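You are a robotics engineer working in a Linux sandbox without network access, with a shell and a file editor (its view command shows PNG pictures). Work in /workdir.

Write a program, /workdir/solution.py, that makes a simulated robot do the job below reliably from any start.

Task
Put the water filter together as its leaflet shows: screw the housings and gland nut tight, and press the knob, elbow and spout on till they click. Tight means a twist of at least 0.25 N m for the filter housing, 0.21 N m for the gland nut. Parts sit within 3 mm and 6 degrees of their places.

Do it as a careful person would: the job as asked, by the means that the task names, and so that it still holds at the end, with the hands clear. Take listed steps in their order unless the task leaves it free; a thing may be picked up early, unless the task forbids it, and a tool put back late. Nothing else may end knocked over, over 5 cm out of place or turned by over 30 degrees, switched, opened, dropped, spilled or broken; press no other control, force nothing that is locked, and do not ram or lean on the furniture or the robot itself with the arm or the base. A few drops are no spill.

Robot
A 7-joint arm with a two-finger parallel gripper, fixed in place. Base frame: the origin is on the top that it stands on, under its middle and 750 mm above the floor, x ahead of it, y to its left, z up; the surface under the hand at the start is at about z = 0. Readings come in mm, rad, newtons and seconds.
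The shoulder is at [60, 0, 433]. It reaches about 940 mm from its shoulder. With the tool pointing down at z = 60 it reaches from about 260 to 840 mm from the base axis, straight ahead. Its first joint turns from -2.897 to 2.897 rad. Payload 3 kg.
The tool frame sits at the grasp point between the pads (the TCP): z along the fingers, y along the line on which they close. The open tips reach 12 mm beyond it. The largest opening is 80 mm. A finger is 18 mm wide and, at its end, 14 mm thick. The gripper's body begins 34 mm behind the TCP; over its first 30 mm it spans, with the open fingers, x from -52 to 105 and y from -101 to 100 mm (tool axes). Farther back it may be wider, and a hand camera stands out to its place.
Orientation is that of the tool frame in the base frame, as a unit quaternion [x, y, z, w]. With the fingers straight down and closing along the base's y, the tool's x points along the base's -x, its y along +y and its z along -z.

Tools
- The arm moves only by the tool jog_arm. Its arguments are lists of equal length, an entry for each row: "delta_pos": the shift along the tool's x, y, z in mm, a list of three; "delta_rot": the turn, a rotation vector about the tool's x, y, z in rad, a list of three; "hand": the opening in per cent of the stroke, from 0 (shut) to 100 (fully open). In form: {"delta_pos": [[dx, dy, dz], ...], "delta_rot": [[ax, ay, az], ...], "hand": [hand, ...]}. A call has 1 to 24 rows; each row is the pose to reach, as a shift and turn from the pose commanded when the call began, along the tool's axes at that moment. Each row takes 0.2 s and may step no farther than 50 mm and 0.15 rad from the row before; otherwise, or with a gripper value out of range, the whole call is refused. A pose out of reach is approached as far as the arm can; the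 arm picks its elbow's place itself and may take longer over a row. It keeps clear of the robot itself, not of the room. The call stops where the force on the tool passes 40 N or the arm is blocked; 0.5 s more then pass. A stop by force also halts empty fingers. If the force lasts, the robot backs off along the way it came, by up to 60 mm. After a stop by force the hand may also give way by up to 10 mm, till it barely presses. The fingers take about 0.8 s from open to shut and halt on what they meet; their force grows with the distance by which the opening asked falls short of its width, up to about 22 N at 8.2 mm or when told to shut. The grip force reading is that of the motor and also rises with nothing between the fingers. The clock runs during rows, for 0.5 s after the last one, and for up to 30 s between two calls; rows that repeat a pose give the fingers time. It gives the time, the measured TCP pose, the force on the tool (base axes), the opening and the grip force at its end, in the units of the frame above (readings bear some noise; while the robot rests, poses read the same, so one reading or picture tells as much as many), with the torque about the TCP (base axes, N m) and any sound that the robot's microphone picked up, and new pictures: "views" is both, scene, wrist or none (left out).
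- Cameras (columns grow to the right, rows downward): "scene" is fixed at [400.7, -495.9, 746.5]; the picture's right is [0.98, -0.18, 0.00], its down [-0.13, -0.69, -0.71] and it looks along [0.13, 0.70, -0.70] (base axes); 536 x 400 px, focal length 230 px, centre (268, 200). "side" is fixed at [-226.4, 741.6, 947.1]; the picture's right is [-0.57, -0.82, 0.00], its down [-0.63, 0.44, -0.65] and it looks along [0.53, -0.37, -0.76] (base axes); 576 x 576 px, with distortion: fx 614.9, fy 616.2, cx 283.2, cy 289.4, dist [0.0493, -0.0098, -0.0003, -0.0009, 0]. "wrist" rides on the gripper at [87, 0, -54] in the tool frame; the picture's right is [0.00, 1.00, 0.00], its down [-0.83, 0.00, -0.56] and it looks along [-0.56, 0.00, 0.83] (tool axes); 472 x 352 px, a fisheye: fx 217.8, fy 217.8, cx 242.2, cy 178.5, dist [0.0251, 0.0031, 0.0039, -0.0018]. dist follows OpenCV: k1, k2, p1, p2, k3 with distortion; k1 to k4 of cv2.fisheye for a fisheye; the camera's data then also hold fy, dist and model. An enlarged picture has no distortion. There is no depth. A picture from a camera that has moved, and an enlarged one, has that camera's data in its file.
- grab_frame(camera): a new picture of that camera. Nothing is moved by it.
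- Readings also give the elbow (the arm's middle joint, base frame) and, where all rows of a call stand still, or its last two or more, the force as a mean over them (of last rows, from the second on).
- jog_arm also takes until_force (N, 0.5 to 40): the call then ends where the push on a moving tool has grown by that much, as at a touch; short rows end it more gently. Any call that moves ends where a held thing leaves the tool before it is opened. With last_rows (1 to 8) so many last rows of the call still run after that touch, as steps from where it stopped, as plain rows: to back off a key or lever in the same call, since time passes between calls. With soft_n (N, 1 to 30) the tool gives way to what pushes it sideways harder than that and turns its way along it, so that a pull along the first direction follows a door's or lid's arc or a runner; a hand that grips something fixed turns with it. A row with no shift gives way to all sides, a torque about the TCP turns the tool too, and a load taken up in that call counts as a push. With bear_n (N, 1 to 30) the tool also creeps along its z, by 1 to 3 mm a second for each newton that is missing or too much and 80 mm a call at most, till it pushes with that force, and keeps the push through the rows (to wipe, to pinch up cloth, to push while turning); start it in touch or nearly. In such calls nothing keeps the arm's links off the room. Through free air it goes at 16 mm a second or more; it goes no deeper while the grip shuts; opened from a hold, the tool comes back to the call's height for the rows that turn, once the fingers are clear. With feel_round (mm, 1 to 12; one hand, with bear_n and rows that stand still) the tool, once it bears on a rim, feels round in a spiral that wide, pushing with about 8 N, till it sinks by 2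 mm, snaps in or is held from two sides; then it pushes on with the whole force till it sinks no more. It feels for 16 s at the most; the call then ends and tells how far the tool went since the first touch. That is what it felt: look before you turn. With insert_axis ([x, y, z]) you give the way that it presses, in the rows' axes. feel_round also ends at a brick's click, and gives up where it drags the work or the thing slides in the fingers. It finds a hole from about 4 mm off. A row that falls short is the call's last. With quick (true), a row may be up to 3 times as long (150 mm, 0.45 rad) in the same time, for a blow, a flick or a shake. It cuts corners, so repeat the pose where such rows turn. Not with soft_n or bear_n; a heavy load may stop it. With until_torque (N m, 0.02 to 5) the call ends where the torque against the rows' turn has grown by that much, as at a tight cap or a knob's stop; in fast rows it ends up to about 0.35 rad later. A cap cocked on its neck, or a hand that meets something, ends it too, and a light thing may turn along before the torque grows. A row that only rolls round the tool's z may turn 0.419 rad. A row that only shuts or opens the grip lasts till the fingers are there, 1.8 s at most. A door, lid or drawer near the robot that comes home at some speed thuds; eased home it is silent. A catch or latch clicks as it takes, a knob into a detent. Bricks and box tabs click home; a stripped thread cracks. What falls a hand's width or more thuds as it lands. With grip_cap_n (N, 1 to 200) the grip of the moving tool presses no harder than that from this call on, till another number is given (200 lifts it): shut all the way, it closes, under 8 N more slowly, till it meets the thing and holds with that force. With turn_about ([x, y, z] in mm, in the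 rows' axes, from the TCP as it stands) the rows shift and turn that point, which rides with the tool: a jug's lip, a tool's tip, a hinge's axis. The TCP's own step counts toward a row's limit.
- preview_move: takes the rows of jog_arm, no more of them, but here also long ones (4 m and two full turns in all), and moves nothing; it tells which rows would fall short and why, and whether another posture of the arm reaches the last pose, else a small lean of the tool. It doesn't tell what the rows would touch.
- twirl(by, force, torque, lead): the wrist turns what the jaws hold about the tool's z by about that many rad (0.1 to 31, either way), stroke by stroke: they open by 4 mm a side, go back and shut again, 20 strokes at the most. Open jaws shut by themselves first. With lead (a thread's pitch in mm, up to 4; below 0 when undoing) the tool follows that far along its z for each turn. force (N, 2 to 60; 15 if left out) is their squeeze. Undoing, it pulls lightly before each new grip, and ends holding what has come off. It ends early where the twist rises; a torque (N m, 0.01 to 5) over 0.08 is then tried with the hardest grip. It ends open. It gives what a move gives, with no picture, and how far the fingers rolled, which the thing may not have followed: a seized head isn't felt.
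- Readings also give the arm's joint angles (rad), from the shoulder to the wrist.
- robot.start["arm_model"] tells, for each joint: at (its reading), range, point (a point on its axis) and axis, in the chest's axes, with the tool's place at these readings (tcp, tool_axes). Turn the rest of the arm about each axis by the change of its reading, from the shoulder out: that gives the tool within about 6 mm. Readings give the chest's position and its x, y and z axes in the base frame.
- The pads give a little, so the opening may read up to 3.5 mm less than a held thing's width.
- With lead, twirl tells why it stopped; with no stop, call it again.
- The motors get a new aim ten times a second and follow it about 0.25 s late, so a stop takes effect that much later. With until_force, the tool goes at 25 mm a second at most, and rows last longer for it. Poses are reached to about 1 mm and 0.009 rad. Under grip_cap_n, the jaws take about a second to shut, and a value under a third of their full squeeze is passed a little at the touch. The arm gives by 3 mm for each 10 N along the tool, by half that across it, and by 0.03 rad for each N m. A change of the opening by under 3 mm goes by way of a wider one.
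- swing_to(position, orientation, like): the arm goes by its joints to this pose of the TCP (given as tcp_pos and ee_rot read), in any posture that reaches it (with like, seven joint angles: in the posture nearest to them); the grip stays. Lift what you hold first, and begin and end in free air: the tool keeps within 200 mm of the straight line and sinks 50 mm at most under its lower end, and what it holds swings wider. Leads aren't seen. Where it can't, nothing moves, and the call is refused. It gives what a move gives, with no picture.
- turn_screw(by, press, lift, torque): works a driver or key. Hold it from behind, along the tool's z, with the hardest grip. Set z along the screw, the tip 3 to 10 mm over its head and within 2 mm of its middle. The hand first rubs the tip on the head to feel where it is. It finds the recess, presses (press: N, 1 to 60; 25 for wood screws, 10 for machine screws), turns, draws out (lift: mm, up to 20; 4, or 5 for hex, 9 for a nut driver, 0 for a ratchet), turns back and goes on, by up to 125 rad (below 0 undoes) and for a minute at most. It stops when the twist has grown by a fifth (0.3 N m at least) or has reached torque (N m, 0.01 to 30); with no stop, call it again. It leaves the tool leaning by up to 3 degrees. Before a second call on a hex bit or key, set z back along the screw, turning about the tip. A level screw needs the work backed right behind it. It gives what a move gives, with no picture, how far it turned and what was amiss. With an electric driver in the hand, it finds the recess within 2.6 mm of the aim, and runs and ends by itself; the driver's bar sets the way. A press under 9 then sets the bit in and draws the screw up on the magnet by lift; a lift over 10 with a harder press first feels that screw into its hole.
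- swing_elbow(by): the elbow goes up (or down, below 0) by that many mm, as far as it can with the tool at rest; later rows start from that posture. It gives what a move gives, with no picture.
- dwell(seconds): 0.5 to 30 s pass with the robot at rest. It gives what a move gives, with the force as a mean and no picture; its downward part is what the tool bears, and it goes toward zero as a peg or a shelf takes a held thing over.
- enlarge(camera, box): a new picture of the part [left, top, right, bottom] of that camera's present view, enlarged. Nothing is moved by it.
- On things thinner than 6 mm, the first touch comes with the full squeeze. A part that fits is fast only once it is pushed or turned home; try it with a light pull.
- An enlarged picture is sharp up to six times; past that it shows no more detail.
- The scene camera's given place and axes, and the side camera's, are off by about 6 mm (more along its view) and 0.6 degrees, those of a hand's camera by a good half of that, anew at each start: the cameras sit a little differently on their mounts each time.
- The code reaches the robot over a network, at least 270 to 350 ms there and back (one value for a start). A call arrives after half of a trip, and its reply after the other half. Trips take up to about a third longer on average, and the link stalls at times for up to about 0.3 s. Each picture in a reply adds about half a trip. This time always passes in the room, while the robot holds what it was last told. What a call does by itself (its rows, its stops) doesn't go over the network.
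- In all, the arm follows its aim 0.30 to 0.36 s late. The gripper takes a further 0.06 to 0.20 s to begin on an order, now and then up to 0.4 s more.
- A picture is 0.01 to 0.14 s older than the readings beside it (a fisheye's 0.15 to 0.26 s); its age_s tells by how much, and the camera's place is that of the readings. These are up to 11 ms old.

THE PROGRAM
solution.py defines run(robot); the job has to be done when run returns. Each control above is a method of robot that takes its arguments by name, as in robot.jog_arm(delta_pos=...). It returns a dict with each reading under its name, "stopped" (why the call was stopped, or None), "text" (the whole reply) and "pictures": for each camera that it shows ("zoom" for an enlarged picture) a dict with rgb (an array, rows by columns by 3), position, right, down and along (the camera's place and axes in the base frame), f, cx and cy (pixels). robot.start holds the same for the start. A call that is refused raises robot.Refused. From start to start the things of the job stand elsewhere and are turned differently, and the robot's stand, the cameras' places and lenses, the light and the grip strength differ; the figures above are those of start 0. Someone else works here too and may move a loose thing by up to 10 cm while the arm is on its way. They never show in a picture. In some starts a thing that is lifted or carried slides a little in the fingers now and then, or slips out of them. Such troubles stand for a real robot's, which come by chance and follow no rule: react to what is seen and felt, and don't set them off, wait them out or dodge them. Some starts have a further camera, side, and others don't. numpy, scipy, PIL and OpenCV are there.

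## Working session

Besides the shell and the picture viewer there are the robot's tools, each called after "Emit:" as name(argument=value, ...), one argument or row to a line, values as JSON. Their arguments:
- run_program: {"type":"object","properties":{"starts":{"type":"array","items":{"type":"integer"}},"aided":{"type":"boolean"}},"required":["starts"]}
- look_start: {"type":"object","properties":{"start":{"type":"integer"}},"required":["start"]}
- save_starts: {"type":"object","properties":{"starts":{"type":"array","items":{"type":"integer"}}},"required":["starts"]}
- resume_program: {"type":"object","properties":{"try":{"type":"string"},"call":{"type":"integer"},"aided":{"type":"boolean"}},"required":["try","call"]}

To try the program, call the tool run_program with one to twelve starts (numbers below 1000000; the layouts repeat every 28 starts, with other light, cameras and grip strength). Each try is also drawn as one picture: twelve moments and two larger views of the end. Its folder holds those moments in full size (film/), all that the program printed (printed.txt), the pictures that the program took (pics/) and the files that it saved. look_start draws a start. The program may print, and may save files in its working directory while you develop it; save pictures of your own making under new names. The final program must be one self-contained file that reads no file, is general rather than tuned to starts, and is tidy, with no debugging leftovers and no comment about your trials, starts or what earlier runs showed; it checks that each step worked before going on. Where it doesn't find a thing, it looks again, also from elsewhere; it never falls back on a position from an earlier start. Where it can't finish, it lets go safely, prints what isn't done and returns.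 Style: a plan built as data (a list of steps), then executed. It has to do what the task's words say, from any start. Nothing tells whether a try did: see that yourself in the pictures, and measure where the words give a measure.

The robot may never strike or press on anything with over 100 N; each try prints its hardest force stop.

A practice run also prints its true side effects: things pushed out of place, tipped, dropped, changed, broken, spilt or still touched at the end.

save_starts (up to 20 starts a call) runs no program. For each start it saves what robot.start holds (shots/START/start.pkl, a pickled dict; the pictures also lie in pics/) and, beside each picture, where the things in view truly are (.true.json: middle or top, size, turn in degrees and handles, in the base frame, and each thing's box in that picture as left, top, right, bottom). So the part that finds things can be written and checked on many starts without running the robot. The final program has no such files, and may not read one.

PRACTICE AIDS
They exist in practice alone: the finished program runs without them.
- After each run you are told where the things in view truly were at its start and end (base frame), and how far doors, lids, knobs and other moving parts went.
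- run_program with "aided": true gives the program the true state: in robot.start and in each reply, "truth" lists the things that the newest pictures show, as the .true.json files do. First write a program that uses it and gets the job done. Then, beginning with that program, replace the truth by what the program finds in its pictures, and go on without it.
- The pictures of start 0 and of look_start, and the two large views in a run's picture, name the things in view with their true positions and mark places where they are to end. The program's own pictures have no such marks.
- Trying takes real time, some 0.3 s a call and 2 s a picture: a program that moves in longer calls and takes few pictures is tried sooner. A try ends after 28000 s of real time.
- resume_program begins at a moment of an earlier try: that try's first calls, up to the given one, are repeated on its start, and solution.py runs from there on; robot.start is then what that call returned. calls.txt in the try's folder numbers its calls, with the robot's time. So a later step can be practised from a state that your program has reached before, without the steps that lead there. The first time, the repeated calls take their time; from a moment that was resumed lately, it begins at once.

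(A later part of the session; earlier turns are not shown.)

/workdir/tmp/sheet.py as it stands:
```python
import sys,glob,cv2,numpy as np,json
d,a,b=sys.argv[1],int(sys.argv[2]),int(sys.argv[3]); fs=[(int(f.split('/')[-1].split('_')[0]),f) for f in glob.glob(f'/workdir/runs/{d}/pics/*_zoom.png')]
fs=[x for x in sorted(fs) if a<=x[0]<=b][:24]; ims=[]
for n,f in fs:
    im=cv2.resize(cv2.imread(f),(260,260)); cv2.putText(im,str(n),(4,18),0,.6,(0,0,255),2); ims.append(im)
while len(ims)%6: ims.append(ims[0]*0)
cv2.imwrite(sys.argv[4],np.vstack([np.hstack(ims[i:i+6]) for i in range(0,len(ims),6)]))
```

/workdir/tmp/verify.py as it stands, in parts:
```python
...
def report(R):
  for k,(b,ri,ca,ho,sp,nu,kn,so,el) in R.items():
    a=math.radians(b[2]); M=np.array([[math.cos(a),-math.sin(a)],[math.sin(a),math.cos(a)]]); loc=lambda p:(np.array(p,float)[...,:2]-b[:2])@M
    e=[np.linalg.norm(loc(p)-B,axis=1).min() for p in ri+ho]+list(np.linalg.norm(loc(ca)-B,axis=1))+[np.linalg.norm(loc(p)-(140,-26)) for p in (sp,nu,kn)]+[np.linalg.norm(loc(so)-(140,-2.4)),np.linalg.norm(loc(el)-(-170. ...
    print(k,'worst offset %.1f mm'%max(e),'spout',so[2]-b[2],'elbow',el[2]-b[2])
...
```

Emit:
run_program(
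  starts=[201,205,212,213,214,215,216,217,218,219,220,221],
  aided=false,
)

```text
start 201: the program ran to its end; ended at 1830 s after 721 calls; force stops 0; side effects: none; picture: runs/049_start201/film.png
truly, at the start (base frame, mm): seal ring middle [79.0, -223.0, 20.0], turned -133.0 degrees; white cartridge middle [565.0, 262.0, 43.0], turned -41.0 degrees; seal ring middle [24.0, -282.0, 20.0], turned -133.0 degrees; black cartridge middle [689.0, 127.0, 43.0], turned -30.0 degrees; seal ring middle [-30.0, -340.0, 20.0], turned -133.0 degrees; orange cartridge middle [412.0, 226.0, 43.0], turned 179.0 degrees; valve spindle middle [369.0, -153.0, 22.0], turned -86.0 degrees; filter housing middle [220.0, 39.0, 60.0], turned -124.0 degrees; filter housing middle [472.0, 168.0, 60.0], turned -1.0 degrees; filter housing middle [366.0, 317.0, 60.0], turned 55.0 degrees; gland nut middle [257.0, -453.0, 7.0], turned -27.0 degrees; valve knob middle [-58.0, -188.0, 10.0], turned 57.0 degrees; swivel spout middle [117.0, -425.0, 86.0], turned 137.0 degrees; inlet elbow middle [196.0, -305.0, 18.0], turned 107.0 degrees; water filter leaflet middle [526.0, -253.0, 133.0], turned -128.0 degrees; filter parts board middle [85.0, -338.0, 22.0], turned -133.0 degrees
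truly, at the end (base frame, mm): seal ring middle [254.0, -119.0, 34.0], turned -29.0 degrees; white cartridge middle [371.0, -3.0, 91.0], turned 53.0 degrees; seal ring middle [371.0, -2.0, 34.0], turned -95.0 degrees; black cartridge middle [313.0, -61.0, 91.0], turned 72.0 degrees; seal ring middle [313.0, -61.0, 34.0], turned -5.0 degrees; orange cartridge middle [254.0, -119.0, 91.0], turned -91.0 degrees; valve spindle middle [182.0, -154.0, 54.0], turned -74.0 degrees; filter housing middle [255.0, -118.0, 96.0], turned 93.0 degrees; filter housing middle [371.0, -3.0, 96.0], turned -78.0 degrees; filter housing middle [313.0, -61.0, 96.0], turned 2.0 degrees; gland nut middle [182.0, -154.0, 46.0], turned 39.0 degrees; valve knob middle [182.0, -154.0, 73.0], turned 123.0 degrees; swivel spout middle [199.0, -170.0, 109.0], turned -136.0 degrees; inlet elbow middle [421.0, 47.0, 52.0], turned -135.0 degrees; filter base middle [300.0, -73.0, 32.0], turned -135.0 degrees; filter parts board middle [85.0, -338.0, 22.0], turned -133.0 degrees

start 205: the program ran to its end; ended at 1881 s after 732 calls; force stops 0; side effects: none; picture: runs/049_start205/film.png
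truly, at the start (base frame, mm): seal ring middle [202.0, -204.0, 20.0], turned -84.0 degrees; white cartridge middle [397.0, 157.0, 43.0], turned -142.0 degrees; seal ring middle [211.0, -284.0, 20.0], turned -84.0 degrees; black cartridge middle [396.0, 281.0, 43.0], turned -10.0 degrees; seal ring middle [219.0, -363.0, 20.0], turned -84.0 degrees; orange cartridge middle [514.0, 398.0, 43.0], turned -26.0 degrees; valve spindle middle [365.0, 59.0, 22.0], turned -80.0 degrees; filter housing middle [355.0, 366.0, 60.0], turned -159.0 degrees; filter housing middle [145.0, 335.0, 60.0], turned -90.0 degrees; filter housing middle [31.0, 404.0, 60.0], turned -126.0 degrees; gland nut middle [307.0, -436.0, 7.0], turned -94.0 degrees; valve knob middle [333.0, -255.0, 20.0], turned 24.0 degrees; swivel spout middle [379.0, -307.0, 86.0], turned -174.0 degrees; inlet elbow middle [482.0, -249.0, 8.0], turned 151.0 degrees; water filter leaflet middle [552.0, 64.0, 133.0], turned -89.0 degrees; filler cap middle [370.0, 590.0, 8.0], turned -90.0 degrees
truly, at the end (base frame, mm): seal ring middle [261.0, 80.0, 34.0], turned -3.0 degrees; white cartridge middle [264.0, 162.0, 91.0], turned -94.0 degrees; seal ring middle [264.0, 162.0, 34.0], turned -3.0 degrees; black cartridge middle [261.0, 80.0, 91.0], turned 39.0 degrees; seal ring middle [258.0, -3.0, 34.0], turned 78.0 degrees; orange cartridge middle [258.0, -2.0, 91.0], turned 32.0 degrees; valve spindle middle [229.0, -77.0, 54.0], turned -162.0 degrees; filter housing middle [258.0, -2.0, 96.0], turned -159.0 degrees; filter housing middle [264.0, 162.0, 96.0], turned -161.0 degrees; filter housing middle [261.0, 80.0, 96.0], turned -147.0 degrees; gland nut middle [229.0, -77.0, 46.0], turned -8.0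 degrees; valve knob middle [229.0, -77.0, 73.0], turned 132.0 degrees; swivel spout middle [253.0, -78.0, 109.0], turned -92.0 degrees; inlet elbow middle [267.0, 232.0, 52.0], turned -93.0 degrees; filter base middle [260.0, 62.0, 32.0], turned -92.0 degrees; filter parts board middle [293.0, -275.0, 22.0], turned -84.0 degrees
filter housing 3: the fingers have lost the filter housing 3

start 212: the program ran to its end; ended at 1380 s after 545 calls; force stops 1, the hardest at 40 N; side effects: none; picture: runs/049_start212/film.png
truly, at the start (base frame, mm): seal ring middle [235.0, -68.0, 20.0], turned -139.0 degrees; white cartridge middle [726.0, 216.0, 43.0], turned 148.0 degrees; seal ring middle [175.0, -120.0, 20.0], turned -139.0 degrees; black cartridge middle [627.0, 233.0, 43.0], turned 143.0 degrees; seal ring middle [115.0, -173.0, 20.0], turned -139.0 degrees; orange cartridge middle [599.0, 64.0, 43.0], turned -60.0 degrees; valve spindle middle [288.0, -106.0, 32.0], turned 12.0 degrees; filter housing middle [447.0, 257.0, 60.0], turned -43.0 degrees; filter housing middle [779.0, 145.0, 60.0], turned 55.0 degrees; filter housing middle [850.0, 265.0, 60.0], turned 171.0 degrees; gland nut middle [246.0, -144.0, 17.0], turned -64.0 degrees; valve knob middle [174.0, -320.0, 14.0], turned -65.0 degrees; swivel spout middle [252.0, -272.0, 86.0], turned 131.0 degrees; inlet elbow middle [380.0, -289.0, 8.0], turned -36.0 degrees; filter parts board middle [229.0, -182.0, 22.0], turned -139.0 degrees; water filter leaflet middle [643.0, -136.0, 133.0], turned -140.0 degrees
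truly, at the end (base frame, mm): seal ring middle [452.0, 80.0, 34.0], turned 35.0 degrees; white cartridge middle [509.0, 137.0, 91.0], turned 153.0 degrees; seal ring middle [509.0, 137.0, 34.0], turned -135.0 degrees; black cartridge middle [451.0, 79.0, 91.0], turned 148.0 degrees; seal ring middle [393.0, 21.0, 34.0], turned -115.0 degrees; orange cartridge middle [393.0, 21.0, 91.0], turned -65.0 degrees; valve spindle middle [321.0, -14.0, 54.0], turned 35.0 degrees; filter housing middle [452.0, 79.0, 96.0], turned -66.0 degrees; filter housing middle [510.0, 137.0, 96.0], turned 54.0 degrees; filter housing middle [394.0, 22.0, 96.0], turned -47.0 degrees; gland nut middle [321.0, -14.0, 46.0], turned -61.0 degrees; valve knob middle [321.0, -14.0, 73.0], turned 109.0 degrees; swivel spout middle [338.0, -30.0, 109.0], turned -135.0 degrees; inlet elbow middle [559.0, 187.0, 52.0], turned -134.0 degrees; filter base middle [439.0, 67.0, 32.0], turned -135.0 degrees; filter parts board middle [229.0, -182.0, 22.0], turned -139.0 degrees

start 213: the program ran to its end; ended at 1897 s after 760 calls; force stops 1, the hardest at 40 N; side effects: none; picture: runs/049_start213/film.png
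truly, at the start (base frame, mm): seal ring middle [229.0, -215.0, 20.0], turned -91.0 degrees; white cartridge middle [403.0, 311.0, 43.0], turned 110.0 degrees; seal ring middle [228.0, -295.0, 20.0], turned -91.0 degrees; black cartridge middle [244.0, 292.0, 43.0], turned 92.0 degrees; seal ring middle [227.0, -375.0, 20.0], turned -91.0 degrees; orange cartridge middle [128.0, 360.0, 43.0], turned -87.0 degrees; valve spindle middle [298.0, -334.0, 32.0], turned 104.0 degrees; filter housing middle [390.0, 161.0, 60.0], turned 59.0 degrees; filter housing middle [264.0, 370.0, 60.0], turned 11.0 degrees; filter housing middle [352.0, 402.0, 60.0], turned 60.0 degrees; gland nut middle [90.0, -359.0, 7.0], turned 140.0 degrees; valve knob middle [391.0, -94.0, 10.0], turned -86.0 degrees; swivel spout middle [392.0, -339.0, 86.0], turned 179.0 degrees; inlet elbow middle [370.0, -36.0, 8.0], turned 7.0 degrees; water filter leaflet middle [577.0, 141.0, 133.0], turned -92.0 degrees; filter base middle [265.0, 60.0, 32.0], turned -90.0 degrees
truly, at the end (base frame, mm): seal ring middle [264.0, -4.0, 34.0], turned -2.0 degrees; white cartridge middle [265.0, 160.0, 91.0], turned -120.0 degrees; seal ring middle [267.0, 160.0, 34.0], turned -2.0 degrees; black cartridge middle [264.0, 78.0, 91.0], turned 92.0 degrees; seal ring middle [265.0, 79.0, 34.0], turned 88.0 degrees; orange cartridge middle [263.0, -4.0, 91.0], turned -108.0 degrees; valve spindle middle [236.0, -80.0, 54.0], turned -79.0 degrees; filter housing middle [265.0, 78.0, 96.0], turned 61.0 degrees; filter housing middle [263.0, -4.0, 96.0], turned 3.0 degrees; filter housing middle [266.0, 160.0, 96.0], turned 21.0 degrees; gland nut middle [236.0, -80.0, 46.0], turned 138.0 degrees; valve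 knob middle [236.0, -80.0, 73.0], turned 53.0 degrees; swivel spout middle [260.0, -80.0, 109.0], turned -91.0 degrees; inlet elbow middle [267.0, 231.0, 52.0], turned -91.0 degrees; filter base middle [264.0, 60.0, 32.0], turned -91.0 degrees; filter parts board middle [310.0, -296.0, 22.0], turned -91.0 degrees
gland nut: the gland nut does not get tight

start 214: the program ran to its end; ended at 1729 s after 662 calls; force stops 0; side effects: none; picture: runs/049_start214/film.png
truly, at the start (base frame, mm): seal ring middle [92.0, -219.0, 20.0], turned -135.0 degrees; white cartridge middle [472.0, 223.0, 43.0], turned 71.0 degrees; seal ring middle [35.0, -276.0, 20.0], turned -135.0 degrees; black cartridge middle [275.0, 154.0, 43.0], turned -106.0 degrees; seal ring middle [-21.0, -332.0, 20.0], turned -135.0 degrees; orange cartridge middle [754.0, 139.0, 43.0], turned -141.0 degrees; valve spindle middle [283.0, -300.0, 22.0], turned -151.0 degrees; filter housing middle [439.0, 143.0, 60.0], turned 63.0 degrees; filter housing middle [583.0, 144.0, 60.0], turned 158.0 degrees; filter housing middle [687.0, -72.0, 60.0], turned -129.0 degrees; gland nut middle [-14.0, -450.0, 7.0], turned 74.0 degrees; valve knob middle [162.0, -245.0, 20.0], turned -173.0 degrees; swivel spout middle [122.0, -422.0, 86.0], turned 135.0 degrees; inlet elbow middle [-95.0, -349.0, 8.0], turned 115.0 degrees; water filter leaflet middle [470.0, -306.0, 133.0], turned -132.0 degrees; filter base middle [301.0, -74.0, 32.0], turned -135.0 degrees
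truly, at the end (base frame, mm): seal ring middle [310.0, -60.0, 34.0], turned -45.0 degrees; white cartridge middle [368.0, -2.0, 91.0], turned -172.0 degrees; seal ring middle [367.0, -2.0, 34.0], turned -114.0 degrees; black cartridge middle [310.0, -60.0, 91.0], turned -161.0 degrees; seal ring middle [252.0, -119.0, 34.0], turned -97.0 degrees; orange cartridge middle [252.0, -118.0, 91.0], turned -55.0 degrees; valve spindle middle [180.0, -155.0, 54.0], turned 73.0 degrees; filter housing middle [367.0, -2.0, 96.0], turned 51.0 degrees; filter housing middle [310.0, -61.0, 96.0], turned 85.0 degrees; filter housing middle [252.0, -119.0, 96.0], turned 138.0 degrees; gland nut middle [180.0, -154.0, 46.0], turned 140.0 degrees; valve knob middle [180.0, -155.0, 73.0], turned 133.0 degrees; swivel spout middle [197.0, -171.0, 109.0], turned -135.0 degrees; inlet elbow middle [417.0, 48.0, 52.0], turned -136.0 degrees; filter base middle [297.0, -73.0, 32.0], turned -135.0 degrees; filter parts board middle [93.0, -334.0, 22.0], turned -135.0 degrees

start 215: the program ran to its end; ended at 1652 s after 612 calls; force stops 0; side effects: none; picture: runs/049_start215/film.png
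truly, at the start (base frame, mm): seal ring middle [213.0, -185.0, 20.0], turned -87.0 degrees; white cartridge middle [141.0, 266.0, 43.0], turned -96.0 degrees; seal ring middle [217.0, -265.0, 20.0], turned -87.0 degrees; black cartridge middle [140.0, 439.0, 43.0], turned -172.0 degrees; seal ring middle [221.0, -345.0, 20.0], turned -87.0 degrees; orange cartridge middle [474.0, 345.0, 43.0], turned -139.0 degrees; valve spindle middle [114.0, -277.0, 22.0], turned -112.0 degrees; filter housing middle [393.0, 182.0, 60.0], turned 72.0 degrees; filter housing middle [214.0, 431.0, 60.0], turned 38.0 degrees; filter housing middle [378.0, 286.0, 60.0], turned -151.0 degrees; gland nut middle [322.0, -388.0, 12.0], turned 104.0 degrees; valve knob middle [402.0, -418.0, 10.0], turned -54.0 degrees; swivel spout middle [384.0, -299.0, 86.0], turned -177.0 degrees; inlet elbow middle [196.0, -435.0, 8.0], turned -141.0 degrees; grow dome middle [280.0, 568.0, 19.0], turned -90.0 degrees; level float middle [205.0, 590.0, 45.0], turned -90.0 degrees
truly, at the end (base frame, mm): seal ring middle [264.0, -4.0, 34.0], turned -51.0 degrees; white cartridge middle [264.0, 160.0, 91.0], turned -138.0 degrees; seal ring middle [264.0, 160.0, 34.0], turned 12.0 degrees; black cartridge middle [264.0, 78.0, 91.0], turned -83.0 degrees; seal ring middle [264.0, 79.0, 34.0], turned 90.0 degrees; orange cartridge middle [264.0, -4.0, 91.0], turned -70.0 degrees; valve spindle middle [237.0, -80.0, 54.0], turned -52.0 degrees; filter housing middle [263.0, -4.0, 96.0], turned 114.0 degrees; filter housing middle [264.0, 160.0, 96.0], turned -41.0 degrees; filter housing middle [264.0, 78.0, 96.0], turned -179.0 degrees; gland nut middle [237.0, -80.0, 46.0], turned 22.0 degrees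; valve knob middle [237.0, -80.0, 73.0], turned 16.0 degrees; swivel spout middle [261.0, -80.0, 109.0], turned -90.0 degrees; inlet elbow middle [264.0, 231.0, 52.0], turned -90.0 degrees; filter base middle [264.0, 60.0, 32.0], turned -90.0 degrees; filter parts board middle [300.0, -261.0, 22.0], turned -87.0 degrees

start 216: the program ran to its end; ended at 3008 s after 1450 calls; force stops 0; side effects: none; picture: runs/049_start216/film.png
truly, at the start (base frame, mm): seal ring middle [21.0, -290.0, 20.0], turned -135.0 degrees; white cartridge middle [355.0, 95.0, 43.0], turned 19.0 degrees; seal ring middle [-35.0, -346.0, 20.0], turned -135.0 degrees; black cartridge middle [367.0, 217.0, 43.0], turned 43.0 degrees; seal ring middle [-92.0, -403.0, 20.0], turned -135.0 degrees; orange cartridge middle [423.0, 290.0, 43.0], turned -117.0 degrees; valve spindle middle [25.0, -436.0, 32.0], turned -36.0 degrees; filter housing middle [678.0, 54.0, 60.0], turned -23.0 degrees; filter housing middle [466.0, 17.0, 60.0], turned -172.0 degrees; filter housing middle [567.0, -21.0, 60.0], turned -145.0 degrees; gland nut middle [-174.0, -315.0, 7.0], turned -76.0 degrees; valve knob middle [134.0, -360.0, 20.0], turned -157.0 degrees; swivel spout middle [52.0, -493.0, 86.0], turned 135.0 degrees; inlet elbow middle [-153.0, -461.0, 8.0], turned -46.0 degrees; water filter leaflet middle [441.0, -306.0, 133.0], turned -144.0 degrees; filter base middle [230.0, -145.0, 32.0], turned -135.0 degrees
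truly, at the end (base frame, mm): seal ring middle [183.0, -189.0, 34.0], turned -146.0 degrees; white cartridge middle [300.0, -74.0, 91.0], turned -7.0 degrees; seal ring middle [241.0, -132.0, 34.0], turned -136.0 degrees; black cartridge middle [242.0, -132.0, 91.0], turned 78.0 degrees; seal ring middle [300.0, -74.0, 34.0], turned -136.0 degrees; orange cartridge middle [183.0, -190.0, 91.0], turned -104.0 degrees; valve spindle middle [111.0, -225.0, 54.0], turned 58.0 degrees; filter housing middle [183.0, -190.0, 96.0], turned -7.0 degrees; filter housing middle [241.0, -132.0, 96.0], turned 155.0 degrees; filter housing middle [300.0, -74.0, 96.0], turned 172.0 degrees; gland nut middle [111.0, -225.0, 46.0], turned 159.0 degrees; valve knob middle [111.0, -225.0, 73.0], turned 148.0 degrees; swivel spout middle [128.0, -241.0, 109.0], turned -136.0 degrees; inlet elbow middle [350.0, -24.0, 52.0], turned -136.0 degrees; filter base middle [229.0, -144.0, 32.0], turned -135.0 degrees; filter parts board middle [24.0, -403.0, 22.0], turned -134.0 degrees
swivel spout: the swivel spout slipped out of the fingers
swivel spout: the swivel spout is nowhere to be seen
swivel spout: the swivel spout is nowhere to be seen
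swivel spout: the swivel spout slipped out of the fingers

start 217: the program ran to its end; ended at 1772 s after 936 calls; force stops 0; side effects: wf spindle on the floor; picture: runs/049_start217/film.png
truly, at the start (base frame, mm): seal ring middle [14.0, -271.0, 20.0], turned -136.0 degrees; white cartridge middle [394.0, 275.0, 43.0], turned -139.0 degrees; seal ring middle [-44.0, -326.0, 20.0], turned -136.0 degrees; black cartridge middle [223.0, 107.0, 43.0], turned 87.0 degrees; seal ring middle [-102.0, -382.0, 20.0], turned -136.0 degrees; orange cartridge middle [352.0, 168.0, 43.0], turned -174.0 degrees; valve spindle middle [5.0, -601.0, 22.0], turned -138.0 degrees; filter housing middle [662.0, -114.0, 60.0], turned -6.0 degrees; filter housing middle [443.0, 57.0, 60.0], turned 82.0 degrees; filter housing middle [520.0, -23.0, 60.0], turned -102.0 degrees; gland nut middle [230.0, -591.0, 7.0], turned -82.0 degrees; valve knob middle [-82.0, -195.0, 10.0], turned -110.0 degrees; swivel spout middle [40.0, -475.0, 86.0], turned 134.0 degrees; inlet elbow middle [-63.0, -480.0, 12.0], turned -79.0 degrees; filter parts board middle [13.0, -386.0, 22.0], turned -136.0 degrees
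truly, at the end (base frame, mm): seal ring middle [185.0, -189.0, 34.0], turned -124.0 degrees; white cartridge middle [301.0, -73.0, 91.0], turned -64.0 degrees; seal ring middle [302.0, -74.0, 34.0], turned -116.0 degrees; black cartridge middle [243.0, -131.0, 91.0], turned 12.0 degrees; seal ring middle [243.0, -131.0, 34.0], turned -146.0 degrees; orange cartridge middle [185.0, -189.0, 91.0], turned 80.0 degrees; valve spindle middle [-281.0, -929.0, -743.0], turned 122.0 degrees; filter housing middle [243.0, -132.0, 96.0], turned -114.0 degrees; filter housing middle [185.0, -189.0, 96.0], turned 39.0 degrees; filter housing middle [301.0, -74.0, 96.0], turned -56.0 degrees; gland nut middle [230.0, -591.0, 7.0], turned -82.0 degrees; valve knob middle [-82.0, -195.0, 10.0], turned -110.0 degrees; swivel spout middle [39.0, -474.0, 86.0], turned 134.0 degrees; inlet elbow middle [-63.0, -480.0, 12.0], turned -79.0 degrees
valve spindle: the valve spindle slipped out of the fingers
valve spindle: the valve spindle is nowhere to be seen
valve spindle: the valve spindle is nowhere to be seen
valve spindle: the valve spindle is nowhere to be seen
valve spindle: the valve spindle is nowhere to be seen
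valve spindle: the valve spindle is nowhere to be seen
Stopped: the valve spindle has been tried 6 times
Not done: valve spindle, stand it in the valve
Not done: gland nut, screw it tight
Not done: valve knob, press it on
Not done: inlet elbow, press it in
Not done: swivel spout, press it in

start 218: the program ran to its end; ended at 1663 s after 626 calls; force stops 0; side effects: none; picture: runs/049_start218/film.png
truly, at the start (base frame, mm): seal ring middle [92.0, -219.0, 20.0], turned -135.0 degrees; white cartridge middle [565.0, 260.0, 43.0], turned 98.0 degrees; seal ring middle [35.0, -276.0, 20.0], turned -135.0 degrees; black cartridge middle [489.0, -77.0, 43.0], turned 130.0 degrees; seal ring middle [-21.0, -332.0, 20.0], turned -135.0 degrees; orange cartridge middle [704.0, -20.0, 43.0], turned -178.0 degrees; valve spindle middle [257.0, -295.0, 22.0], turned 71.0 degrees; filter housing middle [266.0, 90.0, 60.0], turned -44.0 degrees; filter housing middle [389.0, 169.0, 60.0], turned 68.0 degrees; filter housing middle [485.0, 316.0, 60.0], turned 56.0 degrees; gland nut middle [338.0, -207.0, 7.0], turned 42.0 degrees; valve knob middle [-19.0, -435.0, 10.0], turned 154.0 degrees; swivel spout middle [122.0, -422.0, 86.0], turned 135.0 degrees; inlet elbow middle [87.0, -501.0, 8.0], turned -74.0 degrees; water filter leaflet middle [530.0, -266.0, 133.0], turned -139.0 degrees; filter base middle [301.0, -74.0, 32.0], turned -135.0 degrees
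truly, at the end (base frame, mm): seal ring middle [255.0, -120.0, 34.0], turned -35.0 degrees; white cartridge middle [372.0, -4.0, 91.0], turned -147.0 degrees; seal ring middle [371.0, -3.0, 34.0], turned -108.0 degrees; black cartridge middle [314.0, -62.0, 91.0], turned -106.0 degrees; seal ring middle [314.0, -62.0, 34.0], turned -75.0 degrees; orange cartridge middle [255.0, -119.0, 91.0], turned -84.0 degrees; valve spindle middle [183.0, -155.0, 54.0], turned 125.0 degrees; filter housing middle [372.0, -4.0, 96.0], turned -136.0 degrees; filter housing middle [314.0, -62.0, 96.0], turned 45.0 degrees; filter housing middle [255.0, -119.0, 96.0], turned 43.0 degrees; gland nut middle [183.0, -155.0, 46.0], turned 13.0 degrees; valve knob middle [183.0, -155.0, 73.0], turned -71.0 degrees; swivel spout middle [199.0, -172.0, 109.0], turned -133.0 degrees; inlet elbow middle [421.0, 46.0, 52.0], turned -133.0 degrees; filter base middle [301.0, -74.0, 32.0], turned -135.0 degrees; filter parts board middle [94.0, -334.0, 22.0], turned -135.0 degrees

start 219: the program ran to its end; ended at 1592 s after 594 calls; force stops 0; side effects: none; picture: runs/049_start219/film.png
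truly, at the start (base frame, mm): seal ring middle [21.0, -290.0, 20.0], turned -135.0 degrees; white cartridge middle [446.0, -16.0, 43.0], turned 124.0 degrees; seal ring middle [-35.0, -346.0, 20.0], turned -135.0 degrees; black cartridge middle [544.0, -7.0, 43.0], turned 10.0 degrees; seal ring middle [-92.0, -403.0, 20.0], turned -135.0 degrees; orange cartridge middle [397.0, 203.0, 43.0], turned -60.0 degrees; valve spindle middle [298.0, -279.0, 22.0], turned 48.0 degrees; filter housing middle [231.0, 135.0, 60.0], turned -35.0 degrees; filter housing middle [336.0, -201.0, 60.0], turned -87.0 degrees; filter housing middle [520.0, 78.0, 60.0], turned -17.0 degrees; gland nut middle [-171.0, -338.0, 7.0], turned -66.0 degrees; valve knob middle [186.0, -523.0, 10.0], turned -163.0 degrees; swivel spout middle [52.0, -493.0, 86.0], turned 135.0 degrees; inlet elbow middle [-6.0, -401.0, 18.0], turned 142.0 degrees; water filter leaflet middle [395.0, -372.0, 133.0], turned -136.0 degrees; filter base middle [230.0, -145.0, 32.0], turned -135.0 degrees
truly, at the end (base frame, mm): seal ring middle [184.0, -190.0, 34.0], turned -107.0 degrees; white cartridge middle [301.0, -75.0, 91.0], turned 109.0 degrees; seal ring middle [301.0, -76.0, 34.0], turned -135.0 degrees; black cartridge middle [243.0, -132.0, 91.0], turned -156.0 degrees; seal ring middle [242.0, -133.0, 34.0], turned 165.0 degrees; orange cartridge middle [184.0, -190.0, 91.0], turned -24.0 degrees; valve spindle middle [112.0, -226.0, 54.0], turned 2.0 degrees; filter housing middle [301.0, -75.0, 96.0], turned -88.0 degrees; filter housing middle [184.0, -190.0, 96.0], turned -99.0 degrees; filter housing middle [242.0, -132.0, 96.0], turned -44.0 degrees; gland nut middle [112.0, -225.0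, 46.0], turned -159.0 degrees; valve knob middle [112.0, -226.0, 73.0], turned -148.0 degrees; swivel spout middle [128.0, -242.0, 109.0], turned -134.0 degrees; inlet elbow middle [351.0, -25.0, 52.0], turned -137.0 degrees; filter base middle [230.0, -145.0, 32.0], turned -135.0 degrees; filter parts board middle [24.0, -405.0, 22.0], turned -135.0 degrees

start 220: the program ran to its end; ended at 2112 s after 864 calls; force stops 0; side effects: none; picture: runs/049_start220/film.png
truly, at the start (base frame, mm): seal ring middle [203.0, -322.0, 20.0], turned -93.0 degrees; white cartridge middle [371.0, 142.0, 43.0], turned -136.0 degrees; seal ring middle [199.0, -402.0, 20.0], turned -93.0 degrees; black cartridge middle [264.0, 231.0, 43.0], turned -136.0 degrees; seal ring middle [194.0, -482.0, 20.0], turned -93.0 degrees; orange cartridge middle [192.0, 218.0, 43.0], turned 159.0 degrees; valve spindle middle [366.0, -263.0, 7.0], turned 177.0 degrees; filter housing middle [382.0, 19.0, 60.0], turned 127.0 degrees; filter housing middle [382.0, 323.0, 60.0], turned -80.0 degrees; filter housing middle [127.0, 298.0, 60.0], turned 69.0 degrees; gland nut middle [313.0, -294.0, 17.0], turned 90.0 degrees; valve knob middle [361.0, -229.0, 10.0], turned -151.0 degrees; swivel spout middle [361.0, -453.0, 86.0], turned 177.0 degrees; inlet elbow middle [249.0, -543.0, 8.0], turned -162.0 degrees; water filter leaflet middle [545.0, 67.0, 133.0], turned -87.0 degrees; filter base middle [265.0, -40.0, 32.0], turned -90.0 degrees
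truly, at the end (base frame, mm): seal ring middle [263.0, -98.0, 34.0], turned -10.0 degrees; white cartridge middle [261.0, 66.0, 91.0], turned -146.0 degrees; seal ring middle [262.0, 65.0, 34.0], turned 69.0 degrees; black cartridge middle [261.0, -16.0, 91.0], turned 176.0 degrees; seal ring middle [262.0, -16.0, 34.0], turned 70.0 degrees; orange cartridge middle [262.0, -98.0, 91.0], turned 82.0 degrees; valve spindle middle [236.0, -175.0, 54.0], turned -103.0 degrees; filter housing middle [262.0, -98.0, 96.0], turned 125.0 degrees; filter housing middle [262.0, -16.0, 96.0], turned -97.0 degrees; filter housing middle [261.0, 66.0, 96.0], turned -23.0 degrees; gland nut middle [236.0, -174.0, 46.0], turned 88.0 degrees; valve knob middle [236.0, -175.0, 73.0], turned 139.0 degrees; swivel spout middle [260.0, -174.0, 109.0], turned -90.0 degrees; inlet elbow middle [261.0, 136.0, 52.0], turned -89.0 degrees; filter base middle [262.0, -34.0, 32.0], turned -90.0 degrees; filter parts board middle [281.0, -407.0, 22.0], turned -93.0 degrees
swivel spout: the swivel spout came loose again

start 221: the program ran to its end; ended at 1706 s after 659 calls; force stops 0; side effects: none; picture: runs/049_start221/film.png
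truly, at the start (base frame, mm): seal ring middle [92.0, -219.0, 20.0], turned -135.0 degrees; white cartridge middle [597.0, 110.0, 43.0], turned 11.0 degrees; seal ring middle [35.0, -276.0, 20.0], turned -135.0 degrees; black cartridge middle [371.0, 170.0, 43.0], turned 140.0 degrees; seal ring middle [-21.0, -332.0, 20.0], turned -135.0 degrees; orange cartridge middle [411.0, -123.0, 43.0], turned -91.0 degrees; valve spindle middle [319.0, -504.0, 22.0], turned -66.0 degrees; filter housing middle [497.0, 81.0, 60.0], turned -42.0 degrees; filter housing middle [496.0, 211.0, 60.0], turned 169.0 degrees; filter housing middle [699.0, 128.0, 60.0], turned -45.0 degrees; gland nut middle [111.0, -368.0, 17.0], turned -25.0 degrees; valve knob middle [234.0, -396.0, 10.0], turned 26.0 degrees; swivel spout middle [122.0, -422.0, 86.0], turned 135.0 degrees; inlet elbow middle [63.0, -502.0, 8.0], turned -95.0 degrees; water filter leaflet middle [504.0, -277.0, 133.0], turned -134.0 degrees; filter parts board middle [94.0, -334.0, 22.0], turned -135.0 degrees
truly, at the end (base frame, mm): seal ring middle [256.0, -118.0, 34.0], turned -45.0 degrees; white cartridge middle [371.0, -2.0, 91.0], turned 122.0 degrees; seal ring middle [372.0, -3.0, 34.0], turned -86.0 degrees; black cartridge middle [313.0, -60.0, 91.0], turned -141.0 degrees; seal ring middle [314.0, -60.0, 34.0], turned -46.0 degrees; orange cartridge middle [255.0, -118.0, 91.0], turned 4.0 degrees; filter housing middle [255.0, -118.0, 96.0], turned -85.0 degrees; filter housing middle [371.0, -2.0, 96.0], turned 91.0 degrees; filter housing middle [313.0, -60.0, 96.0], turned -118.0 degrees; gland nut middle [183.0, -153.0, 46.0], turned 176.0 degrees; valve knob middle [183.0, -154.0, 73.0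], turned -135.0 degrees; swivel spout middle [199.0, -171.0, 109.0], turned -134.0 degrees; inlet elbow middle [421.0, 48.0, 52.0], turned -135.0 degrees; filter base middle [300.0, -73.0, 32.0], turned -135.0 degrees; filter parts board middle [94.0, -334.0, 22.0], turned -135.0 degrees; water filter leaflet middle [504.0, -277.0, 133.0], turned -134.0 degrees
```

```bash
cd /workdir && cd tmp && cat > verify49.py <<'EOF'
from verify import report
R={201:((300,-73,-135),[(254,-119),(371,-2),(313,-61)],[(371,-3),(313,-61),(254,-119)],[(255,-118),(371,-3),(313,-61)],(182,-154),(182,-154),(182,-154),(199,-170,-136),(421,47,-135)),
205:((260,62,-92),[(261,80),(264,162),(258,-3)],[(264,162),(261,80),(258,-2)],[(258,-2),(264,162),(261,80)],(229,-77),(229,-77),(229,-77),(253,-78,-92),(267,232,-93)),
212:((439,67,-135),[(452,80),(509,137),(393,21)],[(509,137),(451,79),(393,21)],[(452,79),(510,137),(394,22)],(321,-14),(321,-14),(321,-14),(338,-30,-135),(559,187,-134)),
213:((264,60,-91),[(264,-4),(267,160),(265,79)],[(265,160),(264,78),(263,-4)],[(265,78),(263,-4),(266,160)],(236,-80),(236,-80),(236,-80),(260,-80,-91),(267,231,-91)),
214:((297,-73,-135),[(310,-60),(367,-2),(252,-119)],[(368,-2),(310,-60),(252,-118)],[(367,-2),(310,-61),(252,-119)],(180,-155),(180,-154),(180,-155),(197,-171,-135),(417,48,-136)),
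215:((264,60,-90),[(264,-4),(264,160),(264,79)],[(264,160),(264,78),(264,-4)],[(263,-4),(264,160),(264,78)],(237,-80),(237,-80),(237,-80),(261,-80,-90),(264,231,-90)),
216:((229,-144,-135),[(183,-189),(241,-132),(300,-74)],[(300,-74),(242,-132),(183,-190)],[(183,-190),(241,-132),(300,-74)],(111,-225),(111,-225),(111,-225),(128,-241,-136),(350,-24,-136)),
218:((301,-74,-135),[(255,-120),(371,-3),(314,-62)],[(372,-4),(314,-62),(255,-119)],[(372,-4),(314,-62),(255,-119)],(183,-155),(183,-155),(183,-155),(199,-172,-133),(421,46,-133)),
219:((230,-145,-135),[(184,-190),(301,-76),(242,-133)],[(301,-75),(243,-132),(184,-190)],[(301,-75),(184,-190),(242,-132)],(112,-226),(112,-225),(112,-226),(128,-242,-134),(351,-25,-137)),
220:((262,-34,-90),[(263,-98),(262,65),(262,-16)],[(261,66),(261,-16),(262,-98)],[(262,-98),(262,-16),(261,66)],(236,-175),(236,-174),(236,-175),(260,-174,-90),(261,136,-89)),
221:((300,-73,-135),[(256,-118),(372,-3),(314,-60)],[(371,-2),(313,-60),(255,-118)],[(255,-118),(371,-2),(313,-60)],(183,-154),(183,-153),(183,-154),(199,-171,-134),(421,48,-135))}
report(R)
EOF
python3 verify49.py; cd ..; cmp solution.py tmp/solution_049.py && cmp solution.py runs/049_start221/solution.py && echo same; ls runs/049_start221/film
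```

```text
201 worst offset 1.1 mm spout -1 elbow 0
205 worst offset 1.1 mm spout 0 elbow -1
212 worst offset 1.1 mm spout 0 elbow 1
213 worst offset 1.3 mm spout 0 elbow 0
214 worst offset 1.4 mm spout 0 elbow -1
215 worst offset 1.0 mm spout 0 elbow 0
216 worst offset 1.1 mm spout -1 elbow -1
218 worst offset 1.5 mm spout 2 elbow 2
219 worst offset 1.7 mm spout 1 elbow -2
220 worst offset 1.1 mm spout 0 elbow 1
221 worst offset 1.5 mm spout 1 elbow 0
same
00_0s.png
01_35s.png
02_118s.png
03_172s.png
04_268s.png
05_394s.png
06_611s.png
07_850s.png
08_1057s.png
09_1237s.png
10_1524s.png
11_1706s.png
```

View /workdir/runs/049_start221/film.png

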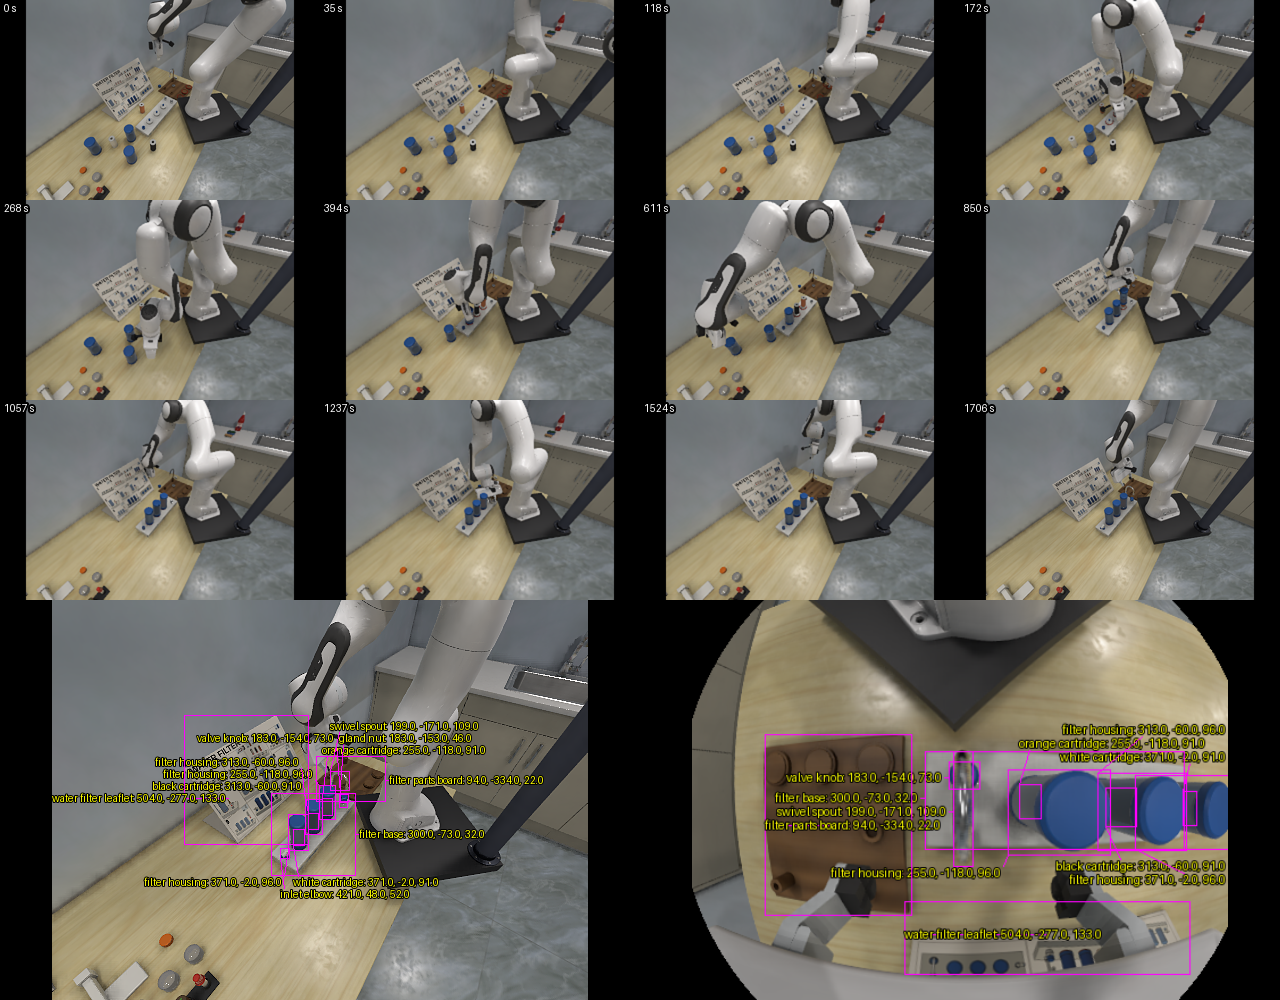

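View /workdir/runs/049_start217/film.png

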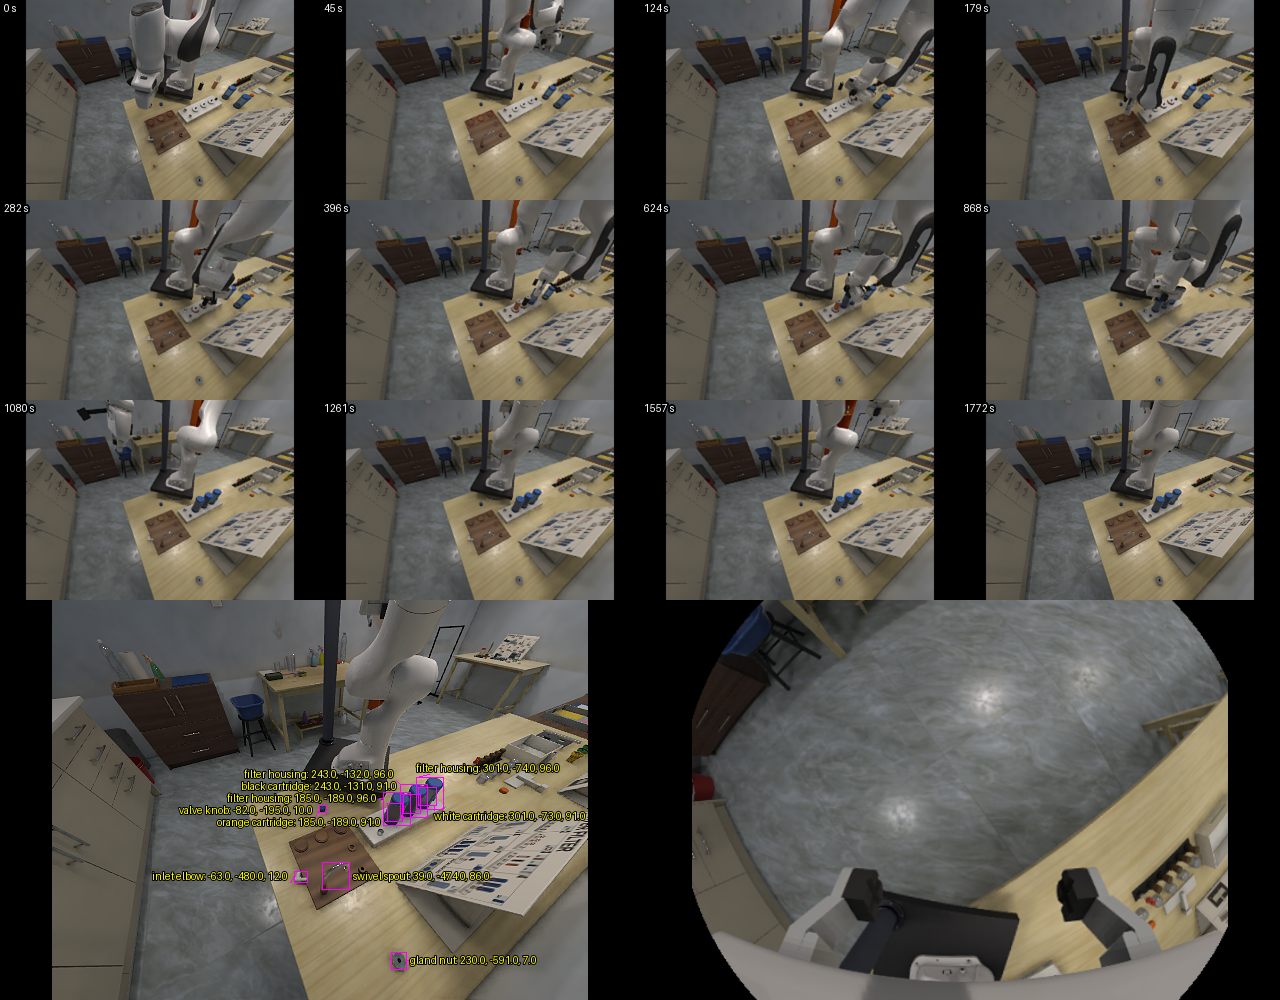

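```bash
cd /workdir && cat > tmp/sheet2.py <<'EOF'
import sys,glob,cv2,numpy as np
d,a,b,out=sys.argv[1],float(sys.argv[2]),float(sys.argv[3]),sys.argv[4]
fs=sorted((int(f.split('/')[-1].split('_')[0]),f) for f in glob.glob(f'/workdir/runs/{d}/pics/*_zoom.png'))
fs=fs[int(a):int(b) or None][:30]; ims=[]
for n,f in fs:
    im=cv2.resize(cv2.imread(f),(240,240)); cv2.putText(im,str(n),(4,18),0,.6,(0,0,255),2); ims.append(im)
while len(ims)%6: ims.append(ims[0]*0)
cv2.imwrite(out,np.vstack([np.hstack(ims[i:i+6]) for i in range(0,len(ims),6)]))
EOF
for s in 221 220 213 201 205; do echo $s $(ls runs/049_start$s/pics/*_zoom.png | wc -l); done
python3 tmp/sheet2.py 049_start221 -48 -18 tmp/a.png; python3 tmp/sheet2.py 049_start220 -30 0 tmp/b.png; python3 tmp/sheet.py 049_start201 655 740 tmp/c.png;  python3 tmp/sheet2.py 049_start213 -54 -24 tmp/d.png; tail -50 runs/049_start220/calls.txt | tr '\n' ';'
```

```text
221 102
220 188
213 103
201 110
205 108
815 2021.2 s enlarge;816 2021.7 s enlarge;817 2023.7 s swing_to;818 2024.1 s enlarge;819 2024.6 s enlarge;820 2026.8 s jog_arm;821 2029.3 s swing_to;822 2031.8 s swing_to;823 2035.5 s swing_to;824 2036.7 s jog_arm;825 2037.0 s enlarge;826 2038.5 s jog_arm;827 2042.5 s jog_arm;828 2042.8 s enlarge;829 2044.7 s jog_arm;830 2046.0 s jog_arm;831 2047.6 s jog_arm;832 2050.6 s jog_arm;833 2053.1 s jog_arm;834 2055.7 s swing_to;835 2058.3 s swing_to;836 2059.5 s jog_arm;837 2059.9 s enlarge;838 2062.2 s swing_to;839 2063.4 s jog_arm;840 2063.8 s enlarge;841 2066.1 s jog_arm;842 2069.2 s swing_to;843 2072.3 s swing_to;844 2073.5 s jog_arm;845 2073.8 s enlarge;846 2075.2 s jog_arm;847 2079.2 s jog_arm;848 2079.5 s enlarge;849 2081.3 s jog_arm;850 2083.5 s jog_arm;851 2085.4 s jog_arm;852 2086.7 s jog_arm;853 2088.8 s jog_arm;854 2089.1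 s enlarge;855 2090.9 s jog_arm;856 2093.5 s jog_arm;857 2101.5 s jog_arm;858 2102.8 s jog_arm;859 2104.6 s jog_arm;860 2107.0 s jog_arm;861 2107.4 s enlarge;862 2109.1 s jog_arm;863 2110.5 s jog_arm;864 2112.2 s jog_arm;
```

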